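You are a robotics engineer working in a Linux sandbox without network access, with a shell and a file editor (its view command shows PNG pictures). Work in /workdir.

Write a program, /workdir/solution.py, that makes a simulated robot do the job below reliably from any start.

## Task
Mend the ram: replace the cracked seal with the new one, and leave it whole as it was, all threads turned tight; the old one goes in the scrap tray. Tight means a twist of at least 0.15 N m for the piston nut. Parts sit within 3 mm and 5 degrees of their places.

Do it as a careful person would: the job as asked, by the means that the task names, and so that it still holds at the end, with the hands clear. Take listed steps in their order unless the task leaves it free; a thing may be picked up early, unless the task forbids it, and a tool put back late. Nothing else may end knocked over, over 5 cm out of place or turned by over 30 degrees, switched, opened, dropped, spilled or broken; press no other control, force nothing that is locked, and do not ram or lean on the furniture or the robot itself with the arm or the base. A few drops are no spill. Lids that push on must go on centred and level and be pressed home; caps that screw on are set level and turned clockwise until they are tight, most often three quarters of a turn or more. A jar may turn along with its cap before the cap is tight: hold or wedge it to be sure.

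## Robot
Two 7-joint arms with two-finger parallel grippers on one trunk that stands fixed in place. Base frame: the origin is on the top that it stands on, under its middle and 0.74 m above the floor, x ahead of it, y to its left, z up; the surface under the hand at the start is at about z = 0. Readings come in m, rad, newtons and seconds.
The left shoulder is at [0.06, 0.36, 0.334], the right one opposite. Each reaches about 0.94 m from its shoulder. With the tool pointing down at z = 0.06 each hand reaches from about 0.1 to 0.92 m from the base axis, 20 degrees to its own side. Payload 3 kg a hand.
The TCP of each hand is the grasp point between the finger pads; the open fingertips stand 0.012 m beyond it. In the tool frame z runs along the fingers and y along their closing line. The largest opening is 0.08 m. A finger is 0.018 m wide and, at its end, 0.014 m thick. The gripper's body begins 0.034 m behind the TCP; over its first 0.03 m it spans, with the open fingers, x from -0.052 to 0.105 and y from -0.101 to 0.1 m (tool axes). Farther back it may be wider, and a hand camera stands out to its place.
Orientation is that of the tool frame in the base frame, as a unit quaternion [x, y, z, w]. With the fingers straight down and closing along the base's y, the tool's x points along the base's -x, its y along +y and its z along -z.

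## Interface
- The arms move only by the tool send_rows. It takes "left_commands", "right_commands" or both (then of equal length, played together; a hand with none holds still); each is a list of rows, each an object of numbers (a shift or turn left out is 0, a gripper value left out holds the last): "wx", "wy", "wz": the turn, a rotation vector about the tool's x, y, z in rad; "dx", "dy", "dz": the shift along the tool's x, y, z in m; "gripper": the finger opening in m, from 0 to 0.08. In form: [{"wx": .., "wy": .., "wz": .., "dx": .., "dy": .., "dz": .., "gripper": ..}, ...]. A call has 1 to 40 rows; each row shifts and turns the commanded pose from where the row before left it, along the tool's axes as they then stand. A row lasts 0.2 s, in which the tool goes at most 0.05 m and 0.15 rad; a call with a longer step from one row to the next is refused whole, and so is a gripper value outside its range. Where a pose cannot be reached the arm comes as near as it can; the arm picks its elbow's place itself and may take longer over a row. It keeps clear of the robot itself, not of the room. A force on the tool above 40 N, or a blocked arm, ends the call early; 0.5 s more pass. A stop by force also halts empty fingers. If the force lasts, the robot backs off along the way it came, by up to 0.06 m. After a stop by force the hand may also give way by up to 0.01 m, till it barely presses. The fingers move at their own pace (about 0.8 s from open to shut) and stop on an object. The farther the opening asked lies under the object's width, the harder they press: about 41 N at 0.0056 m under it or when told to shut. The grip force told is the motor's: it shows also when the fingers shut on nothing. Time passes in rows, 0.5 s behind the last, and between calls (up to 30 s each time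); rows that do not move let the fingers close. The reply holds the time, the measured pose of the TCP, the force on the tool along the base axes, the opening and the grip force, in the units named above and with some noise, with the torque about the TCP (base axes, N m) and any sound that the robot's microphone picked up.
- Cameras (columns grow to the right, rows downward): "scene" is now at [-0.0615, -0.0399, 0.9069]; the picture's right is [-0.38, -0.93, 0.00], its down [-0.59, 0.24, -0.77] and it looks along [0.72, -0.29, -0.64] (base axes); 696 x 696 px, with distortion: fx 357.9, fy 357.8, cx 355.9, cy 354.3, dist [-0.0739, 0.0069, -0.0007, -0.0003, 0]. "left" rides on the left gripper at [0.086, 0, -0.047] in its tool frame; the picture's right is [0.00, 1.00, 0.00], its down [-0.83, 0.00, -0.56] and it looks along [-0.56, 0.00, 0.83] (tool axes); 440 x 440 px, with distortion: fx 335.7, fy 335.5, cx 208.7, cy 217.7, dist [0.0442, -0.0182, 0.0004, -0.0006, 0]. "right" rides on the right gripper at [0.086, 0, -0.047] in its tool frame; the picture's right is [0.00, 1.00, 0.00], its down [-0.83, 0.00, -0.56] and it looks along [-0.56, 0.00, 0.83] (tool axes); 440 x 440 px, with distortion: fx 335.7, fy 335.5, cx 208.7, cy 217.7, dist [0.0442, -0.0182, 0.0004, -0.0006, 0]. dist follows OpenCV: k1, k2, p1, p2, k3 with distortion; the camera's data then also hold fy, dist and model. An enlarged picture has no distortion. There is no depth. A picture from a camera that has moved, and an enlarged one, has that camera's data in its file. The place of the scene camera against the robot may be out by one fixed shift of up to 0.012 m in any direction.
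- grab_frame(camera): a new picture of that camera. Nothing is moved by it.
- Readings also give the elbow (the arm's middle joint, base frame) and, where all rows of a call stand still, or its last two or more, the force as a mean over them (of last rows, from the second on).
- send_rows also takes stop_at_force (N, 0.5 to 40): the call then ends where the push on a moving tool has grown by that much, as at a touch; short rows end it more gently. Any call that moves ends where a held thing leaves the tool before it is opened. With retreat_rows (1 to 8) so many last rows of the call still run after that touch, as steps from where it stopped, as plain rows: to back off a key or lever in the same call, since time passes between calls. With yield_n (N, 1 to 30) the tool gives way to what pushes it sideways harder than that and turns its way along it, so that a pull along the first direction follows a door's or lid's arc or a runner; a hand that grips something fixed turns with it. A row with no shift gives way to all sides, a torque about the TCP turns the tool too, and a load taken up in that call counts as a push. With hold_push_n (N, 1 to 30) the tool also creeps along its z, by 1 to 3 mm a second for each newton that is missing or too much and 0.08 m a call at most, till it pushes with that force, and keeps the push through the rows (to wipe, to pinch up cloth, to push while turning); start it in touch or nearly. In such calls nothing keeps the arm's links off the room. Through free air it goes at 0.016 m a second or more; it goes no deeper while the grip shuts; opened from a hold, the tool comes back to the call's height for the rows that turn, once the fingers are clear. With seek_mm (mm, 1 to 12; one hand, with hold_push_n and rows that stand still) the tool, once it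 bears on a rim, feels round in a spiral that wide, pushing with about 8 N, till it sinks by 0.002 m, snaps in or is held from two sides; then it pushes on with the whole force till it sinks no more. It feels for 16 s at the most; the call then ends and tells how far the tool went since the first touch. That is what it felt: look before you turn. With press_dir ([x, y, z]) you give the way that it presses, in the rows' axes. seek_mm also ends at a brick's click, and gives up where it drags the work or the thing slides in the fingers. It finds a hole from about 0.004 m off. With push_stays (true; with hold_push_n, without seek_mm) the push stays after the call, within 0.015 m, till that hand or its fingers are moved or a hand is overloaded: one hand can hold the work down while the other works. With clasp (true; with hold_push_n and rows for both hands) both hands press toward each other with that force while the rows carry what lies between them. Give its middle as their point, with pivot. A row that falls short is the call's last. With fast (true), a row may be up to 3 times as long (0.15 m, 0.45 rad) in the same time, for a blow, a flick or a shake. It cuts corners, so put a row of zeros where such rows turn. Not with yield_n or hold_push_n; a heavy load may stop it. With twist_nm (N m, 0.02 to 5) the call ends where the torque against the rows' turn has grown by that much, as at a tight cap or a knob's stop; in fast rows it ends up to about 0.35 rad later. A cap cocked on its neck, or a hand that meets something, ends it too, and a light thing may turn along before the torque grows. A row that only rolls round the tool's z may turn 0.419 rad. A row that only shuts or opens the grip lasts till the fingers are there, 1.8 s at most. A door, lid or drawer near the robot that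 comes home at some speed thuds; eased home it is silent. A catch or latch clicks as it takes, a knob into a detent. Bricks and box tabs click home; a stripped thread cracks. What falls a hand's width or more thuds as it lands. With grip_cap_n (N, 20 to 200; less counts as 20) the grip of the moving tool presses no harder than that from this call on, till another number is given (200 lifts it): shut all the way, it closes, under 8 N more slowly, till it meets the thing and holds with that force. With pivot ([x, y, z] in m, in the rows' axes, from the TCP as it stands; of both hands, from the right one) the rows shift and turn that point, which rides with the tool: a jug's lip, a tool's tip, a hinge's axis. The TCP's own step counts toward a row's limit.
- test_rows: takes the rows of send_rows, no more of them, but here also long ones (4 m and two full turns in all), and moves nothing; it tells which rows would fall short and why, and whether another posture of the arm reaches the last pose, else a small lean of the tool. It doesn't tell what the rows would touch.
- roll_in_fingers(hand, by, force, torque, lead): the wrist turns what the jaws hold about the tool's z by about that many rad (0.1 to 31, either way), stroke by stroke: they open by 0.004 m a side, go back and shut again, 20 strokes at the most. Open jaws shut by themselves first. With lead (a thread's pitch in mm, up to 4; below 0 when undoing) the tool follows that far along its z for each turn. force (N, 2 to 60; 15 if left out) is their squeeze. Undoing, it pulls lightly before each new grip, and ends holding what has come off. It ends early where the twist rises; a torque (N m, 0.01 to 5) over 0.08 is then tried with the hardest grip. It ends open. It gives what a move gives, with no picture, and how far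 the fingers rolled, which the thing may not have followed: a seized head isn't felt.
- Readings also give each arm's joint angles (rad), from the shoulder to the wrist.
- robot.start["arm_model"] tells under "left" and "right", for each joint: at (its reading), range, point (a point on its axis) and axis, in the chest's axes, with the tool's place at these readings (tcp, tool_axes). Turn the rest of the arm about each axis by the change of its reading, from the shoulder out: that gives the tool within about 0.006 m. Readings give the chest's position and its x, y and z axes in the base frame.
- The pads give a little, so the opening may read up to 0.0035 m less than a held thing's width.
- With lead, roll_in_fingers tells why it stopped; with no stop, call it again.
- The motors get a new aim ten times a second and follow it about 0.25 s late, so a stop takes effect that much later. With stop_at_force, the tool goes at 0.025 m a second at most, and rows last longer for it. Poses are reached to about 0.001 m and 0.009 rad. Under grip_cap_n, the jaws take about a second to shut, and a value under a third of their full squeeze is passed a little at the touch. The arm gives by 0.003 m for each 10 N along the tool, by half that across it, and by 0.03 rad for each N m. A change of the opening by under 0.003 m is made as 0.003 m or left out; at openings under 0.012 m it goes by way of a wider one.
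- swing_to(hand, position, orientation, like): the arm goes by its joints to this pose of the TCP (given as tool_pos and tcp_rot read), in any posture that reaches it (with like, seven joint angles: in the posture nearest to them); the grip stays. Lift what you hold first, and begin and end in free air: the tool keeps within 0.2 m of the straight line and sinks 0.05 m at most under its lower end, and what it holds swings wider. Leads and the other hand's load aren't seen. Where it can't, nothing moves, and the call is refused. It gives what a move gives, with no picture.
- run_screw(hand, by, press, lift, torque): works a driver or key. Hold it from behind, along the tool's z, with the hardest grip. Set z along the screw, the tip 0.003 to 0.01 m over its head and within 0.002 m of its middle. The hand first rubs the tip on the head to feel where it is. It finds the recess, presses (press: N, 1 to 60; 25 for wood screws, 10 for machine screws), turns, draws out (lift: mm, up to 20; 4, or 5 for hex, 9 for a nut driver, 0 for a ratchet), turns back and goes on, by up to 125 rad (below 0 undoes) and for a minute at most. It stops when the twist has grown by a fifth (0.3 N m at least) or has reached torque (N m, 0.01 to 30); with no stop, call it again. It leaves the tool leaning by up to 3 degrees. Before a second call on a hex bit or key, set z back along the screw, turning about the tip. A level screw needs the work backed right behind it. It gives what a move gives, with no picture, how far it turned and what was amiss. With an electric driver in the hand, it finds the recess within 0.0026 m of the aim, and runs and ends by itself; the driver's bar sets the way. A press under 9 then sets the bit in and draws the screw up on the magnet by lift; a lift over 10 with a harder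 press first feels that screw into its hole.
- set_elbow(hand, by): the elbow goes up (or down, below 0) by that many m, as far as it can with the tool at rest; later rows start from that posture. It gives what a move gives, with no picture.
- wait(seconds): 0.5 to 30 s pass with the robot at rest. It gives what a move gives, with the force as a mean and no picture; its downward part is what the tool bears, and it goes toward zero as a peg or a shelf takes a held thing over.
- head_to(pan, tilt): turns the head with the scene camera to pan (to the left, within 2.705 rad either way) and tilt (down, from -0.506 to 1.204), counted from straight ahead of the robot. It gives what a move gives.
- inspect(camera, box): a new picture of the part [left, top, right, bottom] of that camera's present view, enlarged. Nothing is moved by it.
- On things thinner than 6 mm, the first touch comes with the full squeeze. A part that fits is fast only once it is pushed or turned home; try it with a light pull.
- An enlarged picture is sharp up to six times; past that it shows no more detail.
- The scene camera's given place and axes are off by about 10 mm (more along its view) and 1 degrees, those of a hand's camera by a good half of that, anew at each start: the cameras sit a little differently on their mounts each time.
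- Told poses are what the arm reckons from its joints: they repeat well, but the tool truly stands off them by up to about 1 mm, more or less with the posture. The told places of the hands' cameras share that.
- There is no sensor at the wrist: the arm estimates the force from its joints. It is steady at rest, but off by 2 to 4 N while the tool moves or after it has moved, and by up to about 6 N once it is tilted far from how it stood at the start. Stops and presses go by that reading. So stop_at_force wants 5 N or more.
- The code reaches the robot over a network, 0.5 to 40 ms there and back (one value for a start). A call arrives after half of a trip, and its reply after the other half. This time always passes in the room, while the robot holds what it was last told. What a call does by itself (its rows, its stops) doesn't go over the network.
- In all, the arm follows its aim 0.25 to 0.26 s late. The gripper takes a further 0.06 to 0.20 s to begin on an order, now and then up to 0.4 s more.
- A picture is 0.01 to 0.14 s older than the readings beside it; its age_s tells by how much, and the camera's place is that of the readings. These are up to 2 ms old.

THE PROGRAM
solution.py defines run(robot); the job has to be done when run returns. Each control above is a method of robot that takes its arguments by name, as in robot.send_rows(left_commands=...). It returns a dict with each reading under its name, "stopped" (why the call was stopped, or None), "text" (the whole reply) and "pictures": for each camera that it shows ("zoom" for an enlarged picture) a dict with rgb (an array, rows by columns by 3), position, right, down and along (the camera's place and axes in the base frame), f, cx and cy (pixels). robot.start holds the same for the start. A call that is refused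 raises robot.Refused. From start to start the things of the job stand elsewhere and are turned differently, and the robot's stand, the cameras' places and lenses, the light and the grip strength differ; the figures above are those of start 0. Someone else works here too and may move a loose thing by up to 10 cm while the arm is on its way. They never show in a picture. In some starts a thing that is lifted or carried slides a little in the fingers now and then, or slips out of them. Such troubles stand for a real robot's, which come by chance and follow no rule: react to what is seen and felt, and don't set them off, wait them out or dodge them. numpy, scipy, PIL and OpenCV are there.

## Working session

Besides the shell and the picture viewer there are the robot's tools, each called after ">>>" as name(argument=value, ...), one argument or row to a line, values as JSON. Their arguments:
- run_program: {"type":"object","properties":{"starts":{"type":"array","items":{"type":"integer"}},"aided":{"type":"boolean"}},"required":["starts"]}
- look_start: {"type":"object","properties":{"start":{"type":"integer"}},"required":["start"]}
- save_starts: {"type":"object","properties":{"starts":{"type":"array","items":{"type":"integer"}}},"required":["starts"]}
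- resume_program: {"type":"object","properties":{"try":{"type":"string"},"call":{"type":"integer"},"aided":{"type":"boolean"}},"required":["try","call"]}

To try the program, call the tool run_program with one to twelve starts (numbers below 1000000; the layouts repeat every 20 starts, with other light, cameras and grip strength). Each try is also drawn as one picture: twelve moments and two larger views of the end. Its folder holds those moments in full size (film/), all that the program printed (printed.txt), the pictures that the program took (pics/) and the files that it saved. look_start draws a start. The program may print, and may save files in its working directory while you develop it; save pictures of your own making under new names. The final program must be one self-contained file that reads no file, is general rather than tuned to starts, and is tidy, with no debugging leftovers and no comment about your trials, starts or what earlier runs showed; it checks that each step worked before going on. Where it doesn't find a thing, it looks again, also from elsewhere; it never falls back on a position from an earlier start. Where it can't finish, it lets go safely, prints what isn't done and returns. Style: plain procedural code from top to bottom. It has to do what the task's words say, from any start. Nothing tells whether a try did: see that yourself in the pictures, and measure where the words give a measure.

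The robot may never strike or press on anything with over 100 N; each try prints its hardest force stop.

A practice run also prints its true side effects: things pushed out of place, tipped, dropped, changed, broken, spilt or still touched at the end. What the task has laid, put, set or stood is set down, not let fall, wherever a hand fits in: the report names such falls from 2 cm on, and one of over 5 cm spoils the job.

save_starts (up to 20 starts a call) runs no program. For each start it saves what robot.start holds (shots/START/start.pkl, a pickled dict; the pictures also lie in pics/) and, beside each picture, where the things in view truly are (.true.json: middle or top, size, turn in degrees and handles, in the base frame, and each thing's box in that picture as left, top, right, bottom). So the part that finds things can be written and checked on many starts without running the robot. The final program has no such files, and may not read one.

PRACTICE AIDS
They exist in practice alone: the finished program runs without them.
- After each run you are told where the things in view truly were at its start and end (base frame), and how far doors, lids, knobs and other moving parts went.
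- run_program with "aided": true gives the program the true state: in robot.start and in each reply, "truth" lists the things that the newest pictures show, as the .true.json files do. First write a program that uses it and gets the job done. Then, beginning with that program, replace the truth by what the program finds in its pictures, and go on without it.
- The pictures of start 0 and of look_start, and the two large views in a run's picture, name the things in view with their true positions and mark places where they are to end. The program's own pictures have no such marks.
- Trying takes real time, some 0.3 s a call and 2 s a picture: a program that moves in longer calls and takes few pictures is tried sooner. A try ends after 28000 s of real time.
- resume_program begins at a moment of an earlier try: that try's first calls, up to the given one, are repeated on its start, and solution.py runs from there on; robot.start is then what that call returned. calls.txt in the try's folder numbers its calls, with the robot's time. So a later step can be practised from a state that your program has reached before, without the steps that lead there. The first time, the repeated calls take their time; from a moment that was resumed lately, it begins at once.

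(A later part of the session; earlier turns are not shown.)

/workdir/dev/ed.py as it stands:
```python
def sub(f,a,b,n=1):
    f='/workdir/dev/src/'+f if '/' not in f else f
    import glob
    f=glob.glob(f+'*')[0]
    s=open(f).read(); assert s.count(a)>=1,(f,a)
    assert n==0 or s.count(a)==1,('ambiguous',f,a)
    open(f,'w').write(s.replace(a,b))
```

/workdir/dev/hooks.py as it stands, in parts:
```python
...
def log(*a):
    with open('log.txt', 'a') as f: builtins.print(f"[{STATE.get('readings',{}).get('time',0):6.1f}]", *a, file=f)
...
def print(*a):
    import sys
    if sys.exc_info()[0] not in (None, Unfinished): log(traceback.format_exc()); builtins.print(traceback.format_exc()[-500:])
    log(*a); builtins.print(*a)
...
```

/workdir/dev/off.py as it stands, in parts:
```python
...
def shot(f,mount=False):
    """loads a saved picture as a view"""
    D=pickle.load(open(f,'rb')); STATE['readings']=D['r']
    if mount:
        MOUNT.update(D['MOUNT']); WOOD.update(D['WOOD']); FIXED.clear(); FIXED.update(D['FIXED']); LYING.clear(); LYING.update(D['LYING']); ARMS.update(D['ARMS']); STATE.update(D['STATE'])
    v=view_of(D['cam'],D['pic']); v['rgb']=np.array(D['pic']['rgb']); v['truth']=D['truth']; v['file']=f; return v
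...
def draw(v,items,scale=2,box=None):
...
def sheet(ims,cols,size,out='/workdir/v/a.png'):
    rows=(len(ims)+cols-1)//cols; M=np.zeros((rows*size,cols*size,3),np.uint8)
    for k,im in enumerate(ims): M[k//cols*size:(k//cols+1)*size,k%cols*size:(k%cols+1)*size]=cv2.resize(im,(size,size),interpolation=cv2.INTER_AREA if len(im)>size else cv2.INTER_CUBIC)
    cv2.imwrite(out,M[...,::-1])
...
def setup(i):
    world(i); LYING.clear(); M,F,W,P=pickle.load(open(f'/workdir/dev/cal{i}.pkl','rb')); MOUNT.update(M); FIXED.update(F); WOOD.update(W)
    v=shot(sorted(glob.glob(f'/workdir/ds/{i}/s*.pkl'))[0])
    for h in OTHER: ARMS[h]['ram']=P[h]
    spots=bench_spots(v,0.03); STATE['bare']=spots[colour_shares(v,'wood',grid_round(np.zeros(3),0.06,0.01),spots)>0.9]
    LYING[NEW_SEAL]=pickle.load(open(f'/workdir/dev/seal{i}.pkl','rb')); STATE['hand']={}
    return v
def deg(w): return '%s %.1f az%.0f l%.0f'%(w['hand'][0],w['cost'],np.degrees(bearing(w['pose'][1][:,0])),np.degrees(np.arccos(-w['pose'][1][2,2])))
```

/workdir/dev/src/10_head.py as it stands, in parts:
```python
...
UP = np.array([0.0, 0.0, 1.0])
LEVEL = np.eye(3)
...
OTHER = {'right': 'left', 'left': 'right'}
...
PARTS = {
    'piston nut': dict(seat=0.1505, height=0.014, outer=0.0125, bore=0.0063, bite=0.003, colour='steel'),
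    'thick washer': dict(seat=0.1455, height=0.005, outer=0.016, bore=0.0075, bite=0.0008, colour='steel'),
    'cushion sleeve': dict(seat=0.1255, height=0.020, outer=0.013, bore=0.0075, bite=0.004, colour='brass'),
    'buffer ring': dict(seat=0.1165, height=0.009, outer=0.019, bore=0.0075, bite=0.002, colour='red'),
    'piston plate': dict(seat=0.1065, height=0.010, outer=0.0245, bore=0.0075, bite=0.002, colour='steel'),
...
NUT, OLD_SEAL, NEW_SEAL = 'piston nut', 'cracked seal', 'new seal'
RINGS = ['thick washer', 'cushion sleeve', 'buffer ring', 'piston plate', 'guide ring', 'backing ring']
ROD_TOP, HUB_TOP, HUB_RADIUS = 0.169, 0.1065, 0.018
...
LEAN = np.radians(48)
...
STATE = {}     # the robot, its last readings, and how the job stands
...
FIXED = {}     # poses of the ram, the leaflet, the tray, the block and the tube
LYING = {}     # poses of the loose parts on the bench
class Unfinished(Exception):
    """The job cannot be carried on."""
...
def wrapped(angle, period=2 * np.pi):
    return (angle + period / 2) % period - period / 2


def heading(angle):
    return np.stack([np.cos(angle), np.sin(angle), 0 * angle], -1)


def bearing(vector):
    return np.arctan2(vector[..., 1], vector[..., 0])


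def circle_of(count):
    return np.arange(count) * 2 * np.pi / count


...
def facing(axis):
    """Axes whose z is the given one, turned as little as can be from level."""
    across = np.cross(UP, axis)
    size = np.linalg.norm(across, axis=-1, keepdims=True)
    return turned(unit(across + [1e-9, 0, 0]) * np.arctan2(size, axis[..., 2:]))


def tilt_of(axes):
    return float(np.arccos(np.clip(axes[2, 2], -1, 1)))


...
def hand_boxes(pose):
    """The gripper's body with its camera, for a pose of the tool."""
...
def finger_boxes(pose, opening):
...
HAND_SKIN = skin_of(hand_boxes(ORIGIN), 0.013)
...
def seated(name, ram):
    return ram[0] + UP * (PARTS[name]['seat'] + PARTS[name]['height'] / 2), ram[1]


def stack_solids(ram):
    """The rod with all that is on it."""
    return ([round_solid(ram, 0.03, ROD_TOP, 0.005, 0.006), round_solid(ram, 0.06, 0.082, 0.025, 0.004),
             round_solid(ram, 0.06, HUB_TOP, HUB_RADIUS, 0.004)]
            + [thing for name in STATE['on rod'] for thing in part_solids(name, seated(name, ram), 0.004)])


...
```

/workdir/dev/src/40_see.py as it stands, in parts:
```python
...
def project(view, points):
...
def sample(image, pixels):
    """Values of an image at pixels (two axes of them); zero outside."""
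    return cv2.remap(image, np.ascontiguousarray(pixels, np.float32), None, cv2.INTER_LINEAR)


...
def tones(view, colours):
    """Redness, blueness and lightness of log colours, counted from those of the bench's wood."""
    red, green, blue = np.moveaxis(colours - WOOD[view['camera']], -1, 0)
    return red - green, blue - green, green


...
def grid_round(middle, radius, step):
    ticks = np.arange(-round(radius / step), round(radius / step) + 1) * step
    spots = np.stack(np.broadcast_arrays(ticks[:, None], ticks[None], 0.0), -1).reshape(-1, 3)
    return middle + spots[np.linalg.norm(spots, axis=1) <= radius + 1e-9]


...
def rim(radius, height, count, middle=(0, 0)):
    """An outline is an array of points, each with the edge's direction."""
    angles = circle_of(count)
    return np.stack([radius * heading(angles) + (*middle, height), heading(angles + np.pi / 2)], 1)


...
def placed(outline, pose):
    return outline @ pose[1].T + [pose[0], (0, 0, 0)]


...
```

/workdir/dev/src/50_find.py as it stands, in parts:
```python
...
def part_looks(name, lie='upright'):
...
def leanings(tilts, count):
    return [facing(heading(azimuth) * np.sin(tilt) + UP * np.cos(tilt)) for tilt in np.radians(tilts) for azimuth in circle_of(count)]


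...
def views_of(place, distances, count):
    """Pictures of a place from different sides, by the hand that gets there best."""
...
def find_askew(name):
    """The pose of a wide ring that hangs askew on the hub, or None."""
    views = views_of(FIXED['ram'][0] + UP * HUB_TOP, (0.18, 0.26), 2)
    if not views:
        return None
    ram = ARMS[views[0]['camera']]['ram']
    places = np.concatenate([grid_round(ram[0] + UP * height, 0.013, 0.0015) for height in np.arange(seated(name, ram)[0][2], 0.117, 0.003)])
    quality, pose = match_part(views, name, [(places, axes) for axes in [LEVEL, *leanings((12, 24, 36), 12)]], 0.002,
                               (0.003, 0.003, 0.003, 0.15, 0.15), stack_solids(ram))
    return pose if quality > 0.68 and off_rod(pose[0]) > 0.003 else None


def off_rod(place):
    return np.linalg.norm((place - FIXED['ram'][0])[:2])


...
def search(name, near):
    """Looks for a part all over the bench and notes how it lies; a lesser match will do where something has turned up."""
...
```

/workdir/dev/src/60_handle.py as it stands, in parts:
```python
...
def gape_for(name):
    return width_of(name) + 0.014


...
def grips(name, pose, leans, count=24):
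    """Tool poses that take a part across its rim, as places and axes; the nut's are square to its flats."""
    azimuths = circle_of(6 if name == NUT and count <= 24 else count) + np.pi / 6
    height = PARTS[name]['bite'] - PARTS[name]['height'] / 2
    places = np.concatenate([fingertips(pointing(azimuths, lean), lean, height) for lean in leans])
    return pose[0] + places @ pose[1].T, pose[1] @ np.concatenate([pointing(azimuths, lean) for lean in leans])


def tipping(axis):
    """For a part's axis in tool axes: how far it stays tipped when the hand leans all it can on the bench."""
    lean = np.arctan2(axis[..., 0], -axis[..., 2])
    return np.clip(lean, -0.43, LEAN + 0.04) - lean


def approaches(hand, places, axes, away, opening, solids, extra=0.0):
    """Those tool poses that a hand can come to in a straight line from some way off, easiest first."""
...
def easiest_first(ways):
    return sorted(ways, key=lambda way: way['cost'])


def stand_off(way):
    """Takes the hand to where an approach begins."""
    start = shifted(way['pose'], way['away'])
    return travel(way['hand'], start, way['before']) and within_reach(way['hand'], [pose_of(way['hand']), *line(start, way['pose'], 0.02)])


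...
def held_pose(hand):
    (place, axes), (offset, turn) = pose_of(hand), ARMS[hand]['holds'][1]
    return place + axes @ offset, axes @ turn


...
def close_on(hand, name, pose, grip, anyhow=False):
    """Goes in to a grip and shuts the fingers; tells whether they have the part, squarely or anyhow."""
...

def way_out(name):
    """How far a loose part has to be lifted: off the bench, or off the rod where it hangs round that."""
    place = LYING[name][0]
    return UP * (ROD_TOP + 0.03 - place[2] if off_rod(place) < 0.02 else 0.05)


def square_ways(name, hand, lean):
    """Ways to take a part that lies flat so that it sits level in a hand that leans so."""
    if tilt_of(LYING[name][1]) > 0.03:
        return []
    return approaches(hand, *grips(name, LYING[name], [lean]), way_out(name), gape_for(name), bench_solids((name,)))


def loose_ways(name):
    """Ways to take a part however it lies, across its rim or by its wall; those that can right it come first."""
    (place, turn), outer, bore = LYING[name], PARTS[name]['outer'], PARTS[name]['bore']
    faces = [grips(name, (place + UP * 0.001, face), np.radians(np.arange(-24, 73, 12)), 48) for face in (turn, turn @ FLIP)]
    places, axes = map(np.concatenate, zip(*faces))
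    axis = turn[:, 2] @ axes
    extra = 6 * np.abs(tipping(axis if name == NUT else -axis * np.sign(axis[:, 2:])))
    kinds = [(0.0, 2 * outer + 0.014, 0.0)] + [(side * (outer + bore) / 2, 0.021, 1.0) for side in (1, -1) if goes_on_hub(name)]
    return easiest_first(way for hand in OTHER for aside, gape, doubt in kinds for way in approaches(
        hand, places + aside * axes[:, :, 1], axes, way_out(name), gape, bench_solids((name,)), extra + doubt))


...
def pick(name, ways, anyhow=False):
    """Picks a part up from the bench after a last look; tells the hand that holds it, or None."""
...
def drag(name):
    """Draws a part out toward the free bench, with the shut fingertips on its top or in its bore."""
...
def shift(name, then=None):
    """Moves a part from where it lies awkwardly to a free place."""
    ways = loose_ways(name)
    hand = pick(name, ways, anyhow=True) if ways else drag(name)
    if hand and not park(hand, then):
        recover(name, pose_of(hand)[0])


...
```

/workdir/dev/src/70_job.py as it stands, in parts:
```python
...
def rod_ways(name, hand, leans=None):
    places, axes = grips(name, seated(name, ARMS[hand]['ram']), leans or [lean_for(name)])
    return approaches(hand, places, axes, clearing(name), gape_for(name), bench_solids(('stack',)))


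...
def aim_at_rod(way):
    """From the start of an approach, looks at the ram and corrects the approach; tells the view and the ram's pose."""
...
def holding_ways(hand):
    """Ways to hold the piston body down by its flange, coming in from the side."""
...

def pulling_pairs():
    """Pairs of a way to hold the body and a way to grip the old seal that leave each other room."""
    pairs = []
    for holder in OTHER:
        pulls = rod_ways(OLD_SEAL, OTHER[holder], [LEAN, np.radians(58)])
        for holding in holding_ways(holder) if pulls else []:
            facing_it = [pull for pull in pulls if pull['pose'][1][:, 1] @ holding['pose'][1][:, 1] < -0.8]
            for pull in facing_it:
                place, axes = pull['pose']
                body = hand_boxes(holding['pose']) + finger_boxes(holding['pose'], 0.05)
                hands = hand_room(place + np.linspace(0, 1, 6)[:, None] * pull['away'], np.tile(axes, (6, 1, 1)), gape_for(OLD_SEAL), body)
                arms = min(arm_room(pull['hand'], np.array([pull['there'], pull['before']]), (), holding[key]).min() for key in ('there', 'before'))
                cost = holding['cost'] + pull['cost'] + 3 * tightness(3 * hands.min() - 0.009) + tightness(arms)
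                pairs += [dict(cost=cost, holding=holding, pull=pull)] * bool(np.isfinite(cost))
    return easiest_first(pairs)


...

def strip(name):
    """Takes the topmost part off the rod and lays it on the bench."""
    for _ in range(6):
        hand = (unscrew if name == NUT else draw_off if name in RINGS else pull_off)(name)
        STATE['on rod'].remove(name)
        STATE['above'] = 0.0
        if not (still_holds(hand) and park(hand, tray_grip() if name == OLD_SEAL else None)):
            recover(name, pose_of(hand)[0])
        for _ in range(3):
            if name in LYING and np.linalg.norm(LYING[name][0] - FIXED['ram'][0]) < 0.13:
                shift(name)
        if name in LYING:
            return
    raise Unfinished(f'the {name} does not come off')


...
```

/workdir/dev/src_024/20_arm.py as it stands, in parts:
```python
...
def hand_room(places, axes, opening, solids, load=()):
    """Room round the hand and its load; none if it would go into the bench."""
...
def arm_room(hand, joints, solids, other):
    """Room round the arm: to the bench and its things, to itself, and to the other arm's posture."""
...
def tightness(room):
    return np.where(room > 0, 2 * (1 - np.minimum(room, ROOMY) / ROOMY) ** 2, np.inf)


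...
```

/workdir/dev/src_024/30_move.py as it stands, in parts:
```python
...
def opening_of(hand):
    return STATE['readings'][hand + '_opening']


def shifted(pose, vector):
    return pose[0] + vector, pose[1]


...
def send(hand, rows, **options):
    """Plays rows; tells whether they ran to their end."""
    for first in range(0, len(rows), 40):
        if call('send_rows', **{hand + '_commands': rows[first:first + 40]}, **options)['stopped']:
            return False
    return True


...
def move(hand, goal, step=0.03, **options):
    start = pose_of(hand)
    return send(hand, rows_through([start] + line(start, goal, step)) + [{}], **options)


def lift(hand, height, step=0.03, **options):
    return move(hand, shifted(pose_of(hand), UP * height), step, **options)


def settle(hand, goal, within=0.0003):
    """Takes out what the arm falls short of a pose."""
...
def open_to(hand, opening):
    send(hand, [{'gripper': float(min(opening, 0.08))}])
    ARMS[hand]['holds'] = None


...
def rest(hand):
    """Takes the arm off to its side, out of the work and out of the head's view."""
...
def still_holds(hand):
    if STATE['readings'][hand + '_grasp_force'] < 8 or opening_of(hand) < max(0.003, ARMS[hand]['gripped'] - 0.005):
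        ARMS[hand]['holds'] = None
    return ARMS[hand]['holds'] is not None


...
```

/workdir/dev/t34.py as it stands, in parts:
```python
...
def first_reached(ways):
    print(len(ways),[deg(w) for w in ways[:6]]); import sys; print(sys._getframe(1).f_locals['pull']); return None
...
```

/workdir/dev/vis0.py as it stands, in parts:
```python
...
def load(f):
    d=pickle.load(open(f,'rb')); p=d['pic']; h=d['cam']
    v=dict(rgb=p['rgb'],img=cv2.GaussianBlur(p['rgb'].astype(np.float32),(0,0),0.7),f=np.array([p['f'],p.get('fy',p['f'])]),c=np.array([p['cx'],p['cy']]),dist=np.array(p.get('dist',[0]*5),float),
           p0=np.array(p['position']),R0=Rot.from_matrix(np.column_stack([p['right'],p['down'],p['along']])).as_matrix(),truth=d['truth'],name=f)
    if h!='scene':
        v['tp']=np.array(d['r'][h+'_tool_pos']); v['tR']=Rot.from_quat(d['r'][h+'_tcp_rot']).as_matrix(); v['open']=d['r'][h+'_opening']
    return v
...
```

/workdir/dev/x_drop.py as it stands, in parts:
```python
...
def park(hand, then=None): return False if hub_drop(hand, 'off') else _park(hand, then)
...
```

```bash
cd /workdir && cat > dev/t35.py <<'E'
exec(open('/workdir/dev/off.py').read())
import re
from multiprocessing import Pool
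cases=[]
for run in sorted(glob.glob('/workdir/runs/025_start*')):
    fs=sorted(glob.glob(run+'/s*views_of.pkl')); times={}
    for l in open(run+'/log.txt'):
        m=re.search(r'\[ *([\d.]+)\] +find_askew (.*?) -> .*TRUE (\[.*?\]) y\S+ t(\d+)',l)
        if not m: continue
        if not times: times={f:pickle.load(open(f,'rb'))['r']['time'] for f in fs}
        k=[i for i,f in enumerate(fs) if abs(times[f]-float(m[1]))<0.11]
        if k: cases.append((fs[k[-1]-1:k[-1]+1],m[2],np.array(eval(m[3])),int(m[4])))
pickle.dump(cases,open('/workdir/dev/askew.pkl','wb'))
_mp=match_part
def one(c):
    global views_of, match_part
    fs,name,T,t=c; V=[shot(f,True) for f in fs]; views_of=lambda *a:V; got=[]
    def match_part(*a): got.append(_mp(*a)); return got[-1]
    r=find_askew(name); q,p=got[0]
    state='askew' if T[2]>0.1025 and off_rod(T)<0.02 else 'seated' if off_rod(T)<0.02 else 'absent'
    return f"{fs[0].split('/')[-2][9:]:>2} {fs[0].split('/')[-1][:4]} {name[:7]} {state:6} t{t:<3} o{off_rod(T)*1000:<3.0f} q{q:.2f} "+(f"t{np.degrees(tilt_of(p[1])):<3.0f} o{off_rod(p[0])*1000:<3.0f} err{np.round((p[0]-T)*1000) if state!='absent' else ''}" if p else '')+(' MISS' if (r is None)!=(state!='askew') else '')
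with Pool(8) as P: R=P.map(one,cases)
for r in R:
    if len(sys.argv)>1 or 'MISS' in r or 'askew' not in r or float(r.split(' q')[1][:4])<0.8: print(r)
print(len(R))
E
python dev/t35.py
```

```text
10 s052 backing askew  t27  o7   q0.78 t19  o6   err[ 2. -1. -1.]
10 s059 cracked askew  t29  o4   q0.70 t17  o3   err[-1. -2. -3.] MISS
10 s063 cracked askew  t33  o5   q0.65 t23  o3   err[-1. -1. -1.] MISS
10 s067 cracked askew  t31  o7   q0.64 t24  o6   err[-1. -0.  1.] MISS
10 s071 cracked askew  t34  o5   q0.65 t21  o4   err[-2. -1.  1.] MISS
10 s075 cracked askew  t36  o5   q0.62 t27  o4   err[-2. -0.  1.] MISS
10 s079 cracked askew  t36  o6   q0.64 t36  o7   err[ 1. -1. -1.] MISS
13 s045 cracked absent t0   o223 q0.00 
13 s065 guide r absent t0   o113 q0.55 t37  o6   err
15 s045 backing seated t0   o1   q0.89 t1   o1   err[-0. -1.  2.]
15 s051 cracked askew  t27  o6   q0.71 t25  o5   err[ 0. -1. -1.]
15 s054 cracked absent t180 o164 q0.00 
16 s050 backing seated t0   o1   q0.92 t0   o0   err[1. 0. 1.]
16 s056 cracked askew  t37  o5   q0.78 t22  o4   err[ 0.  2. -5.]
18 s062 cracked askew  t31  o5   q0.71 t33  o4   err[-1.  1.  2.]
18 s065 cracked askew  t31  o5   q0.81 t24  o3   err[-0.  3.  2.] MISS
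18 s074 new sea askew  t28  o2   q0.76 t27  o3   err[-1.  1.  1.]
19 s056 backing askew  t23  o2   q0.87 t23  o2   err[-1. -0.  1.] MISS
19 s065 cracked askew  t23  o4   q0.89 t23  o3   err[-1. -2.  3.] MISS
19 s069 cracked askew  t37  o6   q0.76 t34  o5   err[-1. -1.  0.]
 2 s047 guide r seated t0   o1   q0.86 t4   o0   err[-1. -1.  1.]
 2 s058 cracked askew  t30  o7   q0.66 t23  o5   err[-2. -1.  0.] MISS
 2 s073 backing seated t0   o1   q0.94 t1   o1   err[-1. -0.  2.]
 3 s057 backing seated t0   o1   q0.91 t1   o0   err[-0.  1.  2.]
 3 s069 new sea askew  t27  o4   q0.75 t25  o4   err[-1.  1.  1.]
 3 s080 backing seated t0   o2   q0.89 t1   o0   err[-0.  1.  2.]
 8 s056 cracked askew  t30  o3   q0.75 t29  o4   err[ 1. -0.  2.]
 8 s059 cracked askew  t20  o9   q0.75 t17  o9   err[1. 0. 1.]
 8 s067 new sea askew  t30  o4   q0.75 t28  o5   err[ 1. -0. -0.]
 8 s070 new sea askew  t34  o6   q0.73 t22  o2   err[4. 1. 1.] MISS
 9 s060 guide r askew  t21  o8   q0.78 t21  o9   err[ 1. -1.  0.]
 9 s065 backing askew  t20  o2   q0.92 t20  o2   err[ 1. -1.  2.] MISS
 9 s071 cracked askew  t26  o6   q0.77 t26  o5   err[ 1. -2.  2.]
 9 s093 guide r absent t3   o189 q0.34 t38  o3   err
46
```

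```bash
cd /workdir && cat > /tmp/e.py <<'E'
exec(open('/workdir/dev/ed.py').read())
sub('50', """    places = np.concatenate([grid_round(ram[0] + UP * height, 0.013, 0.0015) for height in np.arange(seated(name, ram)[0][2], 0.117, 0.003)])
    quality, pose = match_part(views, name, [(places, axes) for axes in [LEVEL, *leanings((12, 24, 36), 12)]], 0.002,
                               (0.003, 0.003, 0.003, 0.15, 0.15), stack_solids(ram))
    return pose if quality > 0.68 and off_rod(pose[0]) > 0.003 else None
""", """    choices = [(seated(name, ram)[0] + UP * np.arange(0, 0.026, 0.002)[:, None], LEVEL)]
    for axes in leanings((12, 22, 30, 38), 16):
        low_side = ram[0] + 0.006 * heading(bearing(axes[:, 2]))
        choices.append((np.concatenate([grid_round(low_side + UP * height, 0.0045, 0.0015) for height in (0.104, 0.106, 0.108)]), axes))
    quality, pose = match_part(views, name, choices, 0.002, (0.002, 0.002, 0.0015, 0.08, 0.08), stack_solids(ram))
    return pose if quality > 0.58 and (off_rod(pose[0]) > 0.003 or tilt_of(pose[1]) > 0.15) else None
""")
E
python /tmp/e.py; python dev/t35.py all | awk '{print}' | cut -c1-90 | grep -v ' askew .* q0.[89]' 
```

```text
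10 s052 backing askew  t27  o7   q0.78 t27  o7   err[ 1. -1.  3.]
10 s059 cracked askew  t29  o4   q0.69 t20  o3   err[-1. -2. -2.]
10 s063 cracked askew  t33  o5   q0.65 t27  o3   err[-1. -1.  2.]
10 s067 cracked askew  t31  o7   q0.63 t19  o5   err[-1. -1. -3.]
10 s071 cracked askew  t34  o5   q0.64 t21  o4   err[-2. -1. -1.]
10 s075 cracked askew  t36  o5   q0.64 t25  o4   err[-2. -0.  1.]
10 s079 cracked askew  t36  o6   q0.60 t22  o4   err[-2. -1. -1.]
13 s045 cracked absent t0   o223 q0.00 
13 s065 guide r absent t0   o113 q0.53 t12  o9   err
15 s045 backing seated t0   o1   q0.89 t1   o1   err[-1. -1.  3.]
15 s051 cracked askew  t27  o6   q0.68 t27  o6   err[ 1. -1. -2.]
15 s054 cracked absent t180 o164 q0.00 
16 s050 backing seated t0   o1   q0.93 t0   o0   err[1. 0. 3.]
16 s056 cracked askew  t37  o5   q0.78 t25  o3   err[ 0.  2. -1.]
18 s062 cracked askew  t31  o5   q0.69 t21  o3   err[-0.  3. -1.]
18 s074 new sea askew  t28  o2   q0.77 t30  o4   err[-1.  1.  1.]
19 s069 cracked askew  t37  o6   q0.74 t33  o5   err[-0. -1. -1.]
 2 s047 guide r seated t0   o1   q0.85 t2   o0   err[-1. -0.  0.]
 2 s058 cracked askew  t30  o7   q0.67 t30  o7   err[-0. -0.  1.]
 2 s073 backing seated t0   o1   q0.93 t1   o0   err[-1. -0.  2.]
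 3 s057 backing seated t0   o1   q0.90 t0   o0   err[-0.  1.  2.]
 3 s069 new sea askew  t27  o4   q0.74 t25  o3   err[-1.  1.  1.]
 3 s080 backing seated t0   o2   q0.89 t1   o0   err[-0.  2.  2.]
 8 s056 cracked askew  t30  o3   q0.76 t29  o4   err[ 1. -0.  1.]
 8 s059 cracked askew  t20  o9   q0.74 t16  o9   err[1. 0. 0.]
 8 s067 new sea askew  t30  o4   q0.77 t31  o5   err[ 2. -0.  0.]
 8 s070 new sea askew  t34  o6   q0.74 t37  o5   err[2. 0. 1.]
 9 s071 cracked askew  t26  o6   q0.78 t25  o5   err[ 1. -1.  1.]
 9 s082 backing askew  t28  o7   q0.79 t23  o6   err[ 2. -0. -1.]
 9 s093 guide r absent t3   o189 q0.31 t29  o9   err
46
```

```bash
cd /workdir && cat > dev/t36.py <<'E'
exec(open('/workdir/dev/off.py').read())
ims=[]
for fs,name,T,t in pickle.load(open('dev/askew.pkl','rb')):
    if name!=OLD_SEAL or T[2]<0.1: continue
    V=[shot(f,True) for f in fs]; views_of=lambda *a:V; p=find_askew(name)
    pts=placed(rim(0.022,0.005,16),p)[:,0]
    for v in V[:1]:
        tn=np.array(tones(v,sample(v['colours'],project(v,pts)[None])[0]))
        print(fs[0][-28:-13],np.percentile(tn,(20,50,80),axis=1).T.round(2).tolist())
    if len(ims)<8 and (len(ims)<2 or 'start10' not in fs[0]): ims+=[draw(v,[placed(part_looks(name)[0],p)],3,(p[0],0.04)) for v in V]
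sheet(ims,4,330)
E
python dev/t36.py
```

```text
25_start10/s059 [[0.01, 0.01, 0.02], [-0.1, -0.07, -0.05], [-0.3, -0.03, 0.04]]
25_start10/s063 [[0.02, 0.02, 0.03], [-0.1, -0.09, -0.06], [-0.38, -0.13, -0.1]]
25_start10/s067 [[0.01, 0.01, 0.02], [-0.1, -0.08, -0.05], [-0.41, -0.1, -0.05]]
25_start10/s071 [[0.01, 0.02, 0.03], [-0.09, -0.08, -0.06], [-0.35, -0.09, -0.03]]
25_start10/s075 [[0.01, 0.02, 0.03], [-0.09, -0.08, -0.05], [-0.31, -0.08, -0.02]]
25_start10/s079 [[0.01, 0.02, 0.03], [-0.1, -0.08, -0.06], [-0.39, -0.11, -0.05]]
25_start15/s051 [[0.01, 0.02, 0.03], [-0.1, -0.08, -0.07], [-0.28, -0.12, -0.02]]
25_start16/s056 [[0.01, 0.02, 0.03], [-0.1, -0.09, -0.08], [-0.34, -0.32, -0.29]]
25_start18/s062 [[0.0, 0.02, 0.03], [-0.09, -0.08, -0.07], [-0.36, -0.25, -0.2]]
25_start18/s065 [[0.0, 0.01, 0.02], [-0.09, -0.07, -0.06], [-0.33, -0.31, -0.23]]
25_start19/s062 [[0.01, 0.02, 0.03], [-0.09, -0.08, -0.07], [-0.16, -0.11, -0.09]]
25_start19/s065 [[-0.0, 0.01, 0.02], [-0.09, -0.08, -0.07], [-0.19, -0.05, -0.0]]
25_start19/s069 [[-0.01, 0.01, 0.03], [-0.1, -0.08, -0.06], [-0.26, 0.01, 0.07]]
025_start2/s058 [[0.0, 0.01, 0.02], [-0.09, -0.07, 0.01], [-0.58, -0.1, -0.04]]
025_start2/s062 [[0.0, 0.01, 0.01], [-0.09, -0.09, -0.08], [-0.06, 0.02, 0.05]]
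025_start8/s056 [[0.02, 0.02, 0.03], [-0.1, -0.08, -0.07], [-0.12, -0.04, -0.02]]
025_start8/s059 [[0.0, 0.01, 0.02], [-0.08, -0.07, -0.06], [-0.11, 0.07, 0.14]]
025_start9/s071 [[-0.0, 0.01, 0.01], [-0.1, -0.09, -0.08], [-0.15, -0.05, 0.06]]
```

View /workdir/v/a.png

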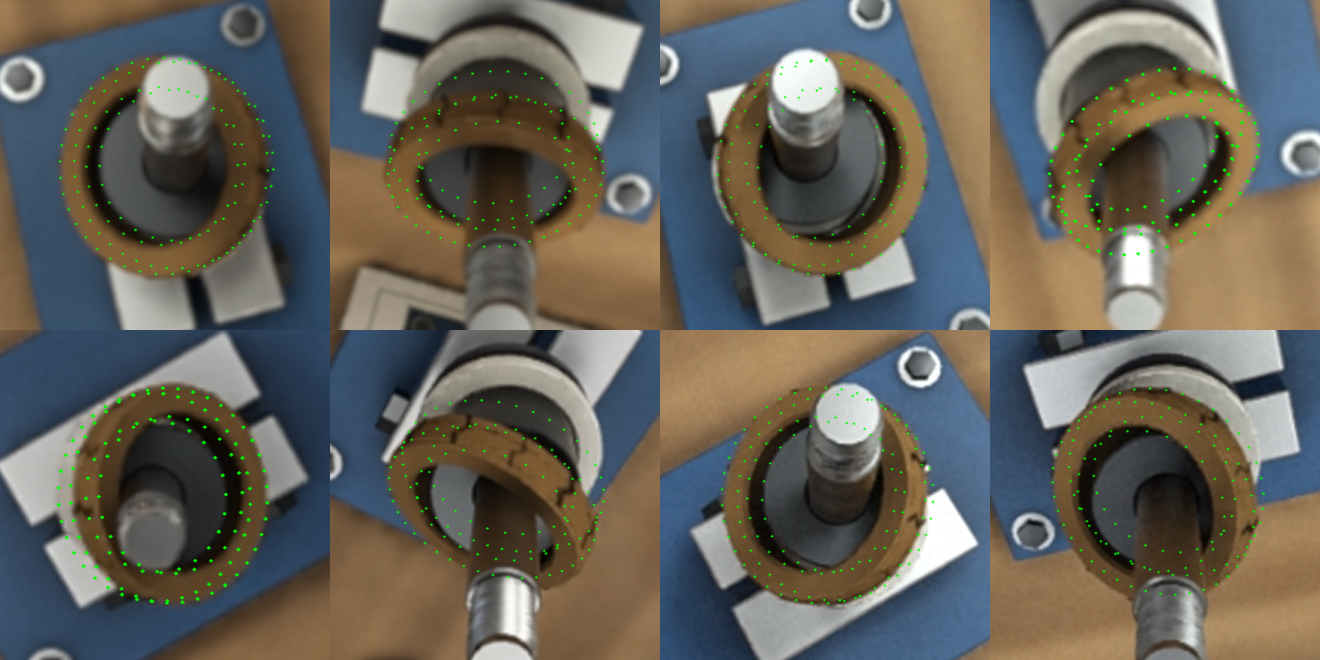

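```bash
cd /workdir && cat > /tmp/e.py <<'E'
exec(open('/workdir/dev/ed.py').read())
s=open('/workdir/dev/src/70_job.py').read()
a,b=s.index('def pulling_pairs'),s.index('def strip')
s=s[:a]+'''def pulling_pairs(pulls):
    """Pairs of a way to hold the body and one of some ways to grip a seal that leave each other room."""
    pairs = []
    for holder in OTHER:
        theirs = [pull for pull in pulls if pull['hand'] != holder and pull['opening'] > 0.05][:80]
        for holding in holding_ways(holder) if theirs else []:
            body = hand_boxes(holding['pose']) + finger_boxes(holding['pose'], 0.05)
            for pull in theirs:
                place, axes = pull['pose']
                crossed = 1 + axes[:, 1] @ holding['pose'][1][:, 1]
                if crossed < 1.3:
                    hands = hand_room(place + np.linspace(0, 1, 6)[:, None] * pull['away'], np.tile(axes, (6, 1, 1)), pull['opening'], body)
                    arms = min(arm_room(pull['hand'], np.array([pull['there'], pull['before']]), (), holding[key]).min() for key in ('there', 'before'))
                    cost = holding['cost'] + pull['cost'] + 3 * tightness(3 * hands.min() - 0.009) + tightness(arms) + 2 * crossed
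                    pairs += [dict(cost=cost, holding=holding, pull=pull)] * bool(np.isfinite(cost))
    return easiest_first(pairs)


def pull_off(name):
    """Draws a seal off the piston body, from its seat or from where it hangs, while the other hand holds the body down."""
    hangs, above = LYING.get(name), UP * STATE['above']
    pulls = loose_ways(name) if hangs else [way for hand in OTHER for way in rod_ways(name, hand, [LEAN, np.radians(58)])]
    for pair in pulling_pairs(pulls)[:6]:
        holding, way = pair['holding'], pair['pull']
        holder, hand = holding['hand'], way['hand']
        open_to(hand, gape_for(name))
        if first_reached([holding]) and stand_off(way):
            break
    else:
        raise Unfinished('the hands cannot both get at the piston')
    pose = LYING.pop(name) if hangs else shifted(seated(name, aim_at_rod(way)[1]), above)
    if move(holder, holding['pose'], 0.01, stop_at_force=12):
        settle(holder, holding['pose'])
        send(holder, [{'gripper': 0.0}])
        if abs(opening_of(holder) - 0.048) < 0.004 and close_on(hand, name, pose, shifted(way['pose'], above), hangs or above.any()):
            lift(hand, HUB_TOP + 0.008 - PARTS[name]['seat'], 0.003)
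            if still_holds(hand) and held_pose(hand)[0][2] < pose[0][2] + 0.02:
                open_to(hand, gape_for(name))
    move(hand, shifted(way['pose'], way['away']), 0.015)
    open_to(holder, 0.07)
    move(holder, shifted(holding['pose'], holding['away']), 0.02)
    rest(holder)
    return hand


'''+s[b:]
open('/workdir/dev/src/70_job.py','w').write(s)
sub('60', """    extra = 6 * np.abs(tipping(axis if name == NUT else -axis * np.sign(axis[:, 2:])))
""", """    extra = 6 * np.abs(tipping(axis if name == NUT else -axis * np.sign(axis[:, 2:]))) + 8 * np.abs(axes[:, 2, 1]) * hangs_on_hub(name)
""")
sub('60', """def way_out(name):
    \"\"\"How far a loose part has to be lifted: off the bench, or off the rod where it hangs round that.\"\"\"
    place = LYING[name][0]
    return UP * (ROD_TOP + 0.03 - place[2] if off_rod(place) < 0.02 else 0.05)
""", """def hangs_on_hub(name):
    return off_rod(LYING[name][0]) < 0.02


def way_out(name):
    \"\"\"How far a loose part has to be lifted: off the bench, or over the end of the rod.\"\"\"
    return UP * (ROD_TOP + 0.03 - LYING[name][0][2] if hangs_on_hub(name) else 0.05)
""")
sub('60', """    ways = loose_ways(name)
    hand = pick(name, ways, anyhow=True) if ways else drag(name)
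    if hand and not park(hand, then):
""", """    if name not in RINGS and hangs_on_hub(name):
        hand = pull_off(name)
    else:
        ways = loose_ways(name)
        hand = pick(name, ways, anyhow=True) if ways else drag(name)
    if hand and not (still_holds(hand) and park(hand, then)):
""")
sub('60', "    if tilt_of(LYING[name][1]) > 0.03:\n        return []\n    return approaches(hand, *grips(name, LYING[name], [lean]), way_out(name),", "    if tilt_of(LYING[name][1]) > 0.03 or hangs_on_hub(name):\n        return []\n    return approaches(hand, *grips(name, LYING[name], [lean]), way_out(name),")
E
python /tmp/e.py; cat > dev/t37.py <<'E'
exec(open('/workdir/dev/off.py').read())
from multiprocessing import Pool
def one(i):
    setup(i); STATE['on rod']=[OLD_SEAL]; LYING.clear(); t=time.time()
    P=pulling_pairs([w for h in OTHER for w in rod_ways(OLD_SEAL,h,[LEAN,np.radians(58)])])
    out=f"{i:2} seated {len(P)} "+(f"{P[0]['cost']:.1f} H {deg(P[0]['holding'])} P {deg(P[0]['pull'])}" if P else '')+f' {time.time()-t:.0f}s | '
    STATE['on rod']=[]
    for az in circle_of(8):
        az=np.array(az); LYING[OLD_SEAL]=(FIXED['ram'][0]+0.005*heading(az)+UP*0.106,facing(heading(az)*np.sin(0.52)+UP*np.cos(0.52)))
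        P=pulling_pairs(loose_ways(OLD_SEAL))
        out+=f"{P[0]['cost']:.0f}/{abs(np.degrees(wrapped(bearing(P[0]['pull']['pose'][1][:,1])-np.pi/2-az))):.0f} " if P else '-- '
    return out+f'{time.time()-t:.0f}s'
with Pool(8) as Q:
    for r in Q.map(one,range(20)): print(r)
E
OMP_NUM_THREADS=1 timeout 560 python dev/t37.py
```

```text
(no output)
```

```bash
cd /workdir && nproc && cat > /tmp/e.py <<'E'
s=open('/workdir/dev/src/70_job.py').read()
a,b=s.index('def pulling_pairs'),s.index('def pull_off')
s=s[:a]+'''def pulling_pairs(pulls):
    """Pairs of a way to hold the body and one of some ways to grip a seal across its rim that leave each other room."""
    pairs = []
    for holder in OTHER:
        theirs = [pull for pull in pulls if pull['hand'] != holder and pull['opening'] > 0.05][:100]
        for holding in holding_ways(holder)[:12] if theirs else []:
            body, across = hand_boxes(holding['pose']) + finger_boxes(holding['pose'], 0.05), holding['pose'][1][:, 1]
            for pull in [pull for pull in theirs if pull['pose'][1][:, 1] @ across < 0.3]:
                place, axes = pull['pose']
                hands = hand_room(place + np.linspace(0, 1, 4)[:, None] * pull['away'], np.tile(axes, (4, 1, 1)), pull['opening'], body)
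                cost = holding['cost'] + pull['cost'] + 3 * tightness(3 * hands.min() - 0.009) + 2 * axes[:, 1] @ across
                if np.isfinite(cost):
                    cost += tightness(min(arm_room(pull['hand'], np.array([pull['there'], pull['before']]), (), holding[key]).min() for key in ('there', 'before')))
                    pairs += [dict(cost=cost, holding=holding, pull=pull)] * bool(np.isfinite(cost))
    return easiest_first(pairs)


'''+s[b:]
open('/workdir/dev/src/70_job.py','w').write(s)
E
python /tmp/e.py; cat > /tmp/p.py <<'E'
exec(open('/workdir/dev/off.py').read())
import cProfile,pstats
setup(0); STATE['on rod']=[]; LYING.clear()
az=np.array(1.0); LYING[OLD_SEAL]=(FIXED['ram'][0]+0.005*heading(az)+UP*0.106,facing(heading(az)*np.sin(0.52)+UP*np.cos(0.52)))
cProfile.run('P=pulling_pairs(loose_ways(OLD_SEAL))','/tmp/prof'); print(len(P),len(HAND_SKIN),[len(holding_ways(h)) for h in OTHER])
pstats.Stats('/tmp/prof').sort_stats('cumtime').print_stats(12)
E
OMP_NUM_THREADS=1 python /tmp/p.py | cut -c1-130 | grep -v '^$'
```

```text
2
536 1150 [25, 16]
Fri Jan  1 18:53:36 2027    /tmp/prof
         2219112 function calls (2217456 primitive calls) in 8.241 seconds
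   Ordered by: cumulative time
   List reduced from 187 to 12 due to restriction <12>
   ncalls  tottime  percall  cumtime  percall filename:lineno(function)
        1    0.000    0.000    8.241    8.241 {built-in method builtins.exec}
        1    0.000    0.000    8.241    8.241 <string>:1(<module>)
     1635    0.203    0.000    7.274    0.004 /workdir/dev/src/20_arm.py:92(hand_room)
     2893    0.399    0.000    6.517    0.002 /workdir/dev/src/10_head.py:145(room_for)
    40946    5.120    0.000    5.435    0.000 /workdir/dev/src/10_head.py:136(distance)
        1    0.028    0.028    4.693    4.693 /workdir/dev/src/70_job.py:149(pulling_pairs)
       10    0.001    0.000    3.835    0.383 /workdir/dev/src/60_handle.py:37(approaches)
       16    0.006    0.000    3.833    0.240 /workdir/dev/src/20_arm.py:123(postures)
53542/51886    0.016    0.000    3.561    0.000 {built-in method builtins.sorted}
        1    0.000    0.000    3.548    3.548 /workdir/dev/src/60_handle.py:169(loose_ways)
        2    0.000    0.000    3.546    1.773 /workdir/dev/src/60_handle.py:50(easiest_first)
      234    0.000    0.000    3.545    0.015 /workdir/dev/src/60_handle.py:177(<genexpr>)
```

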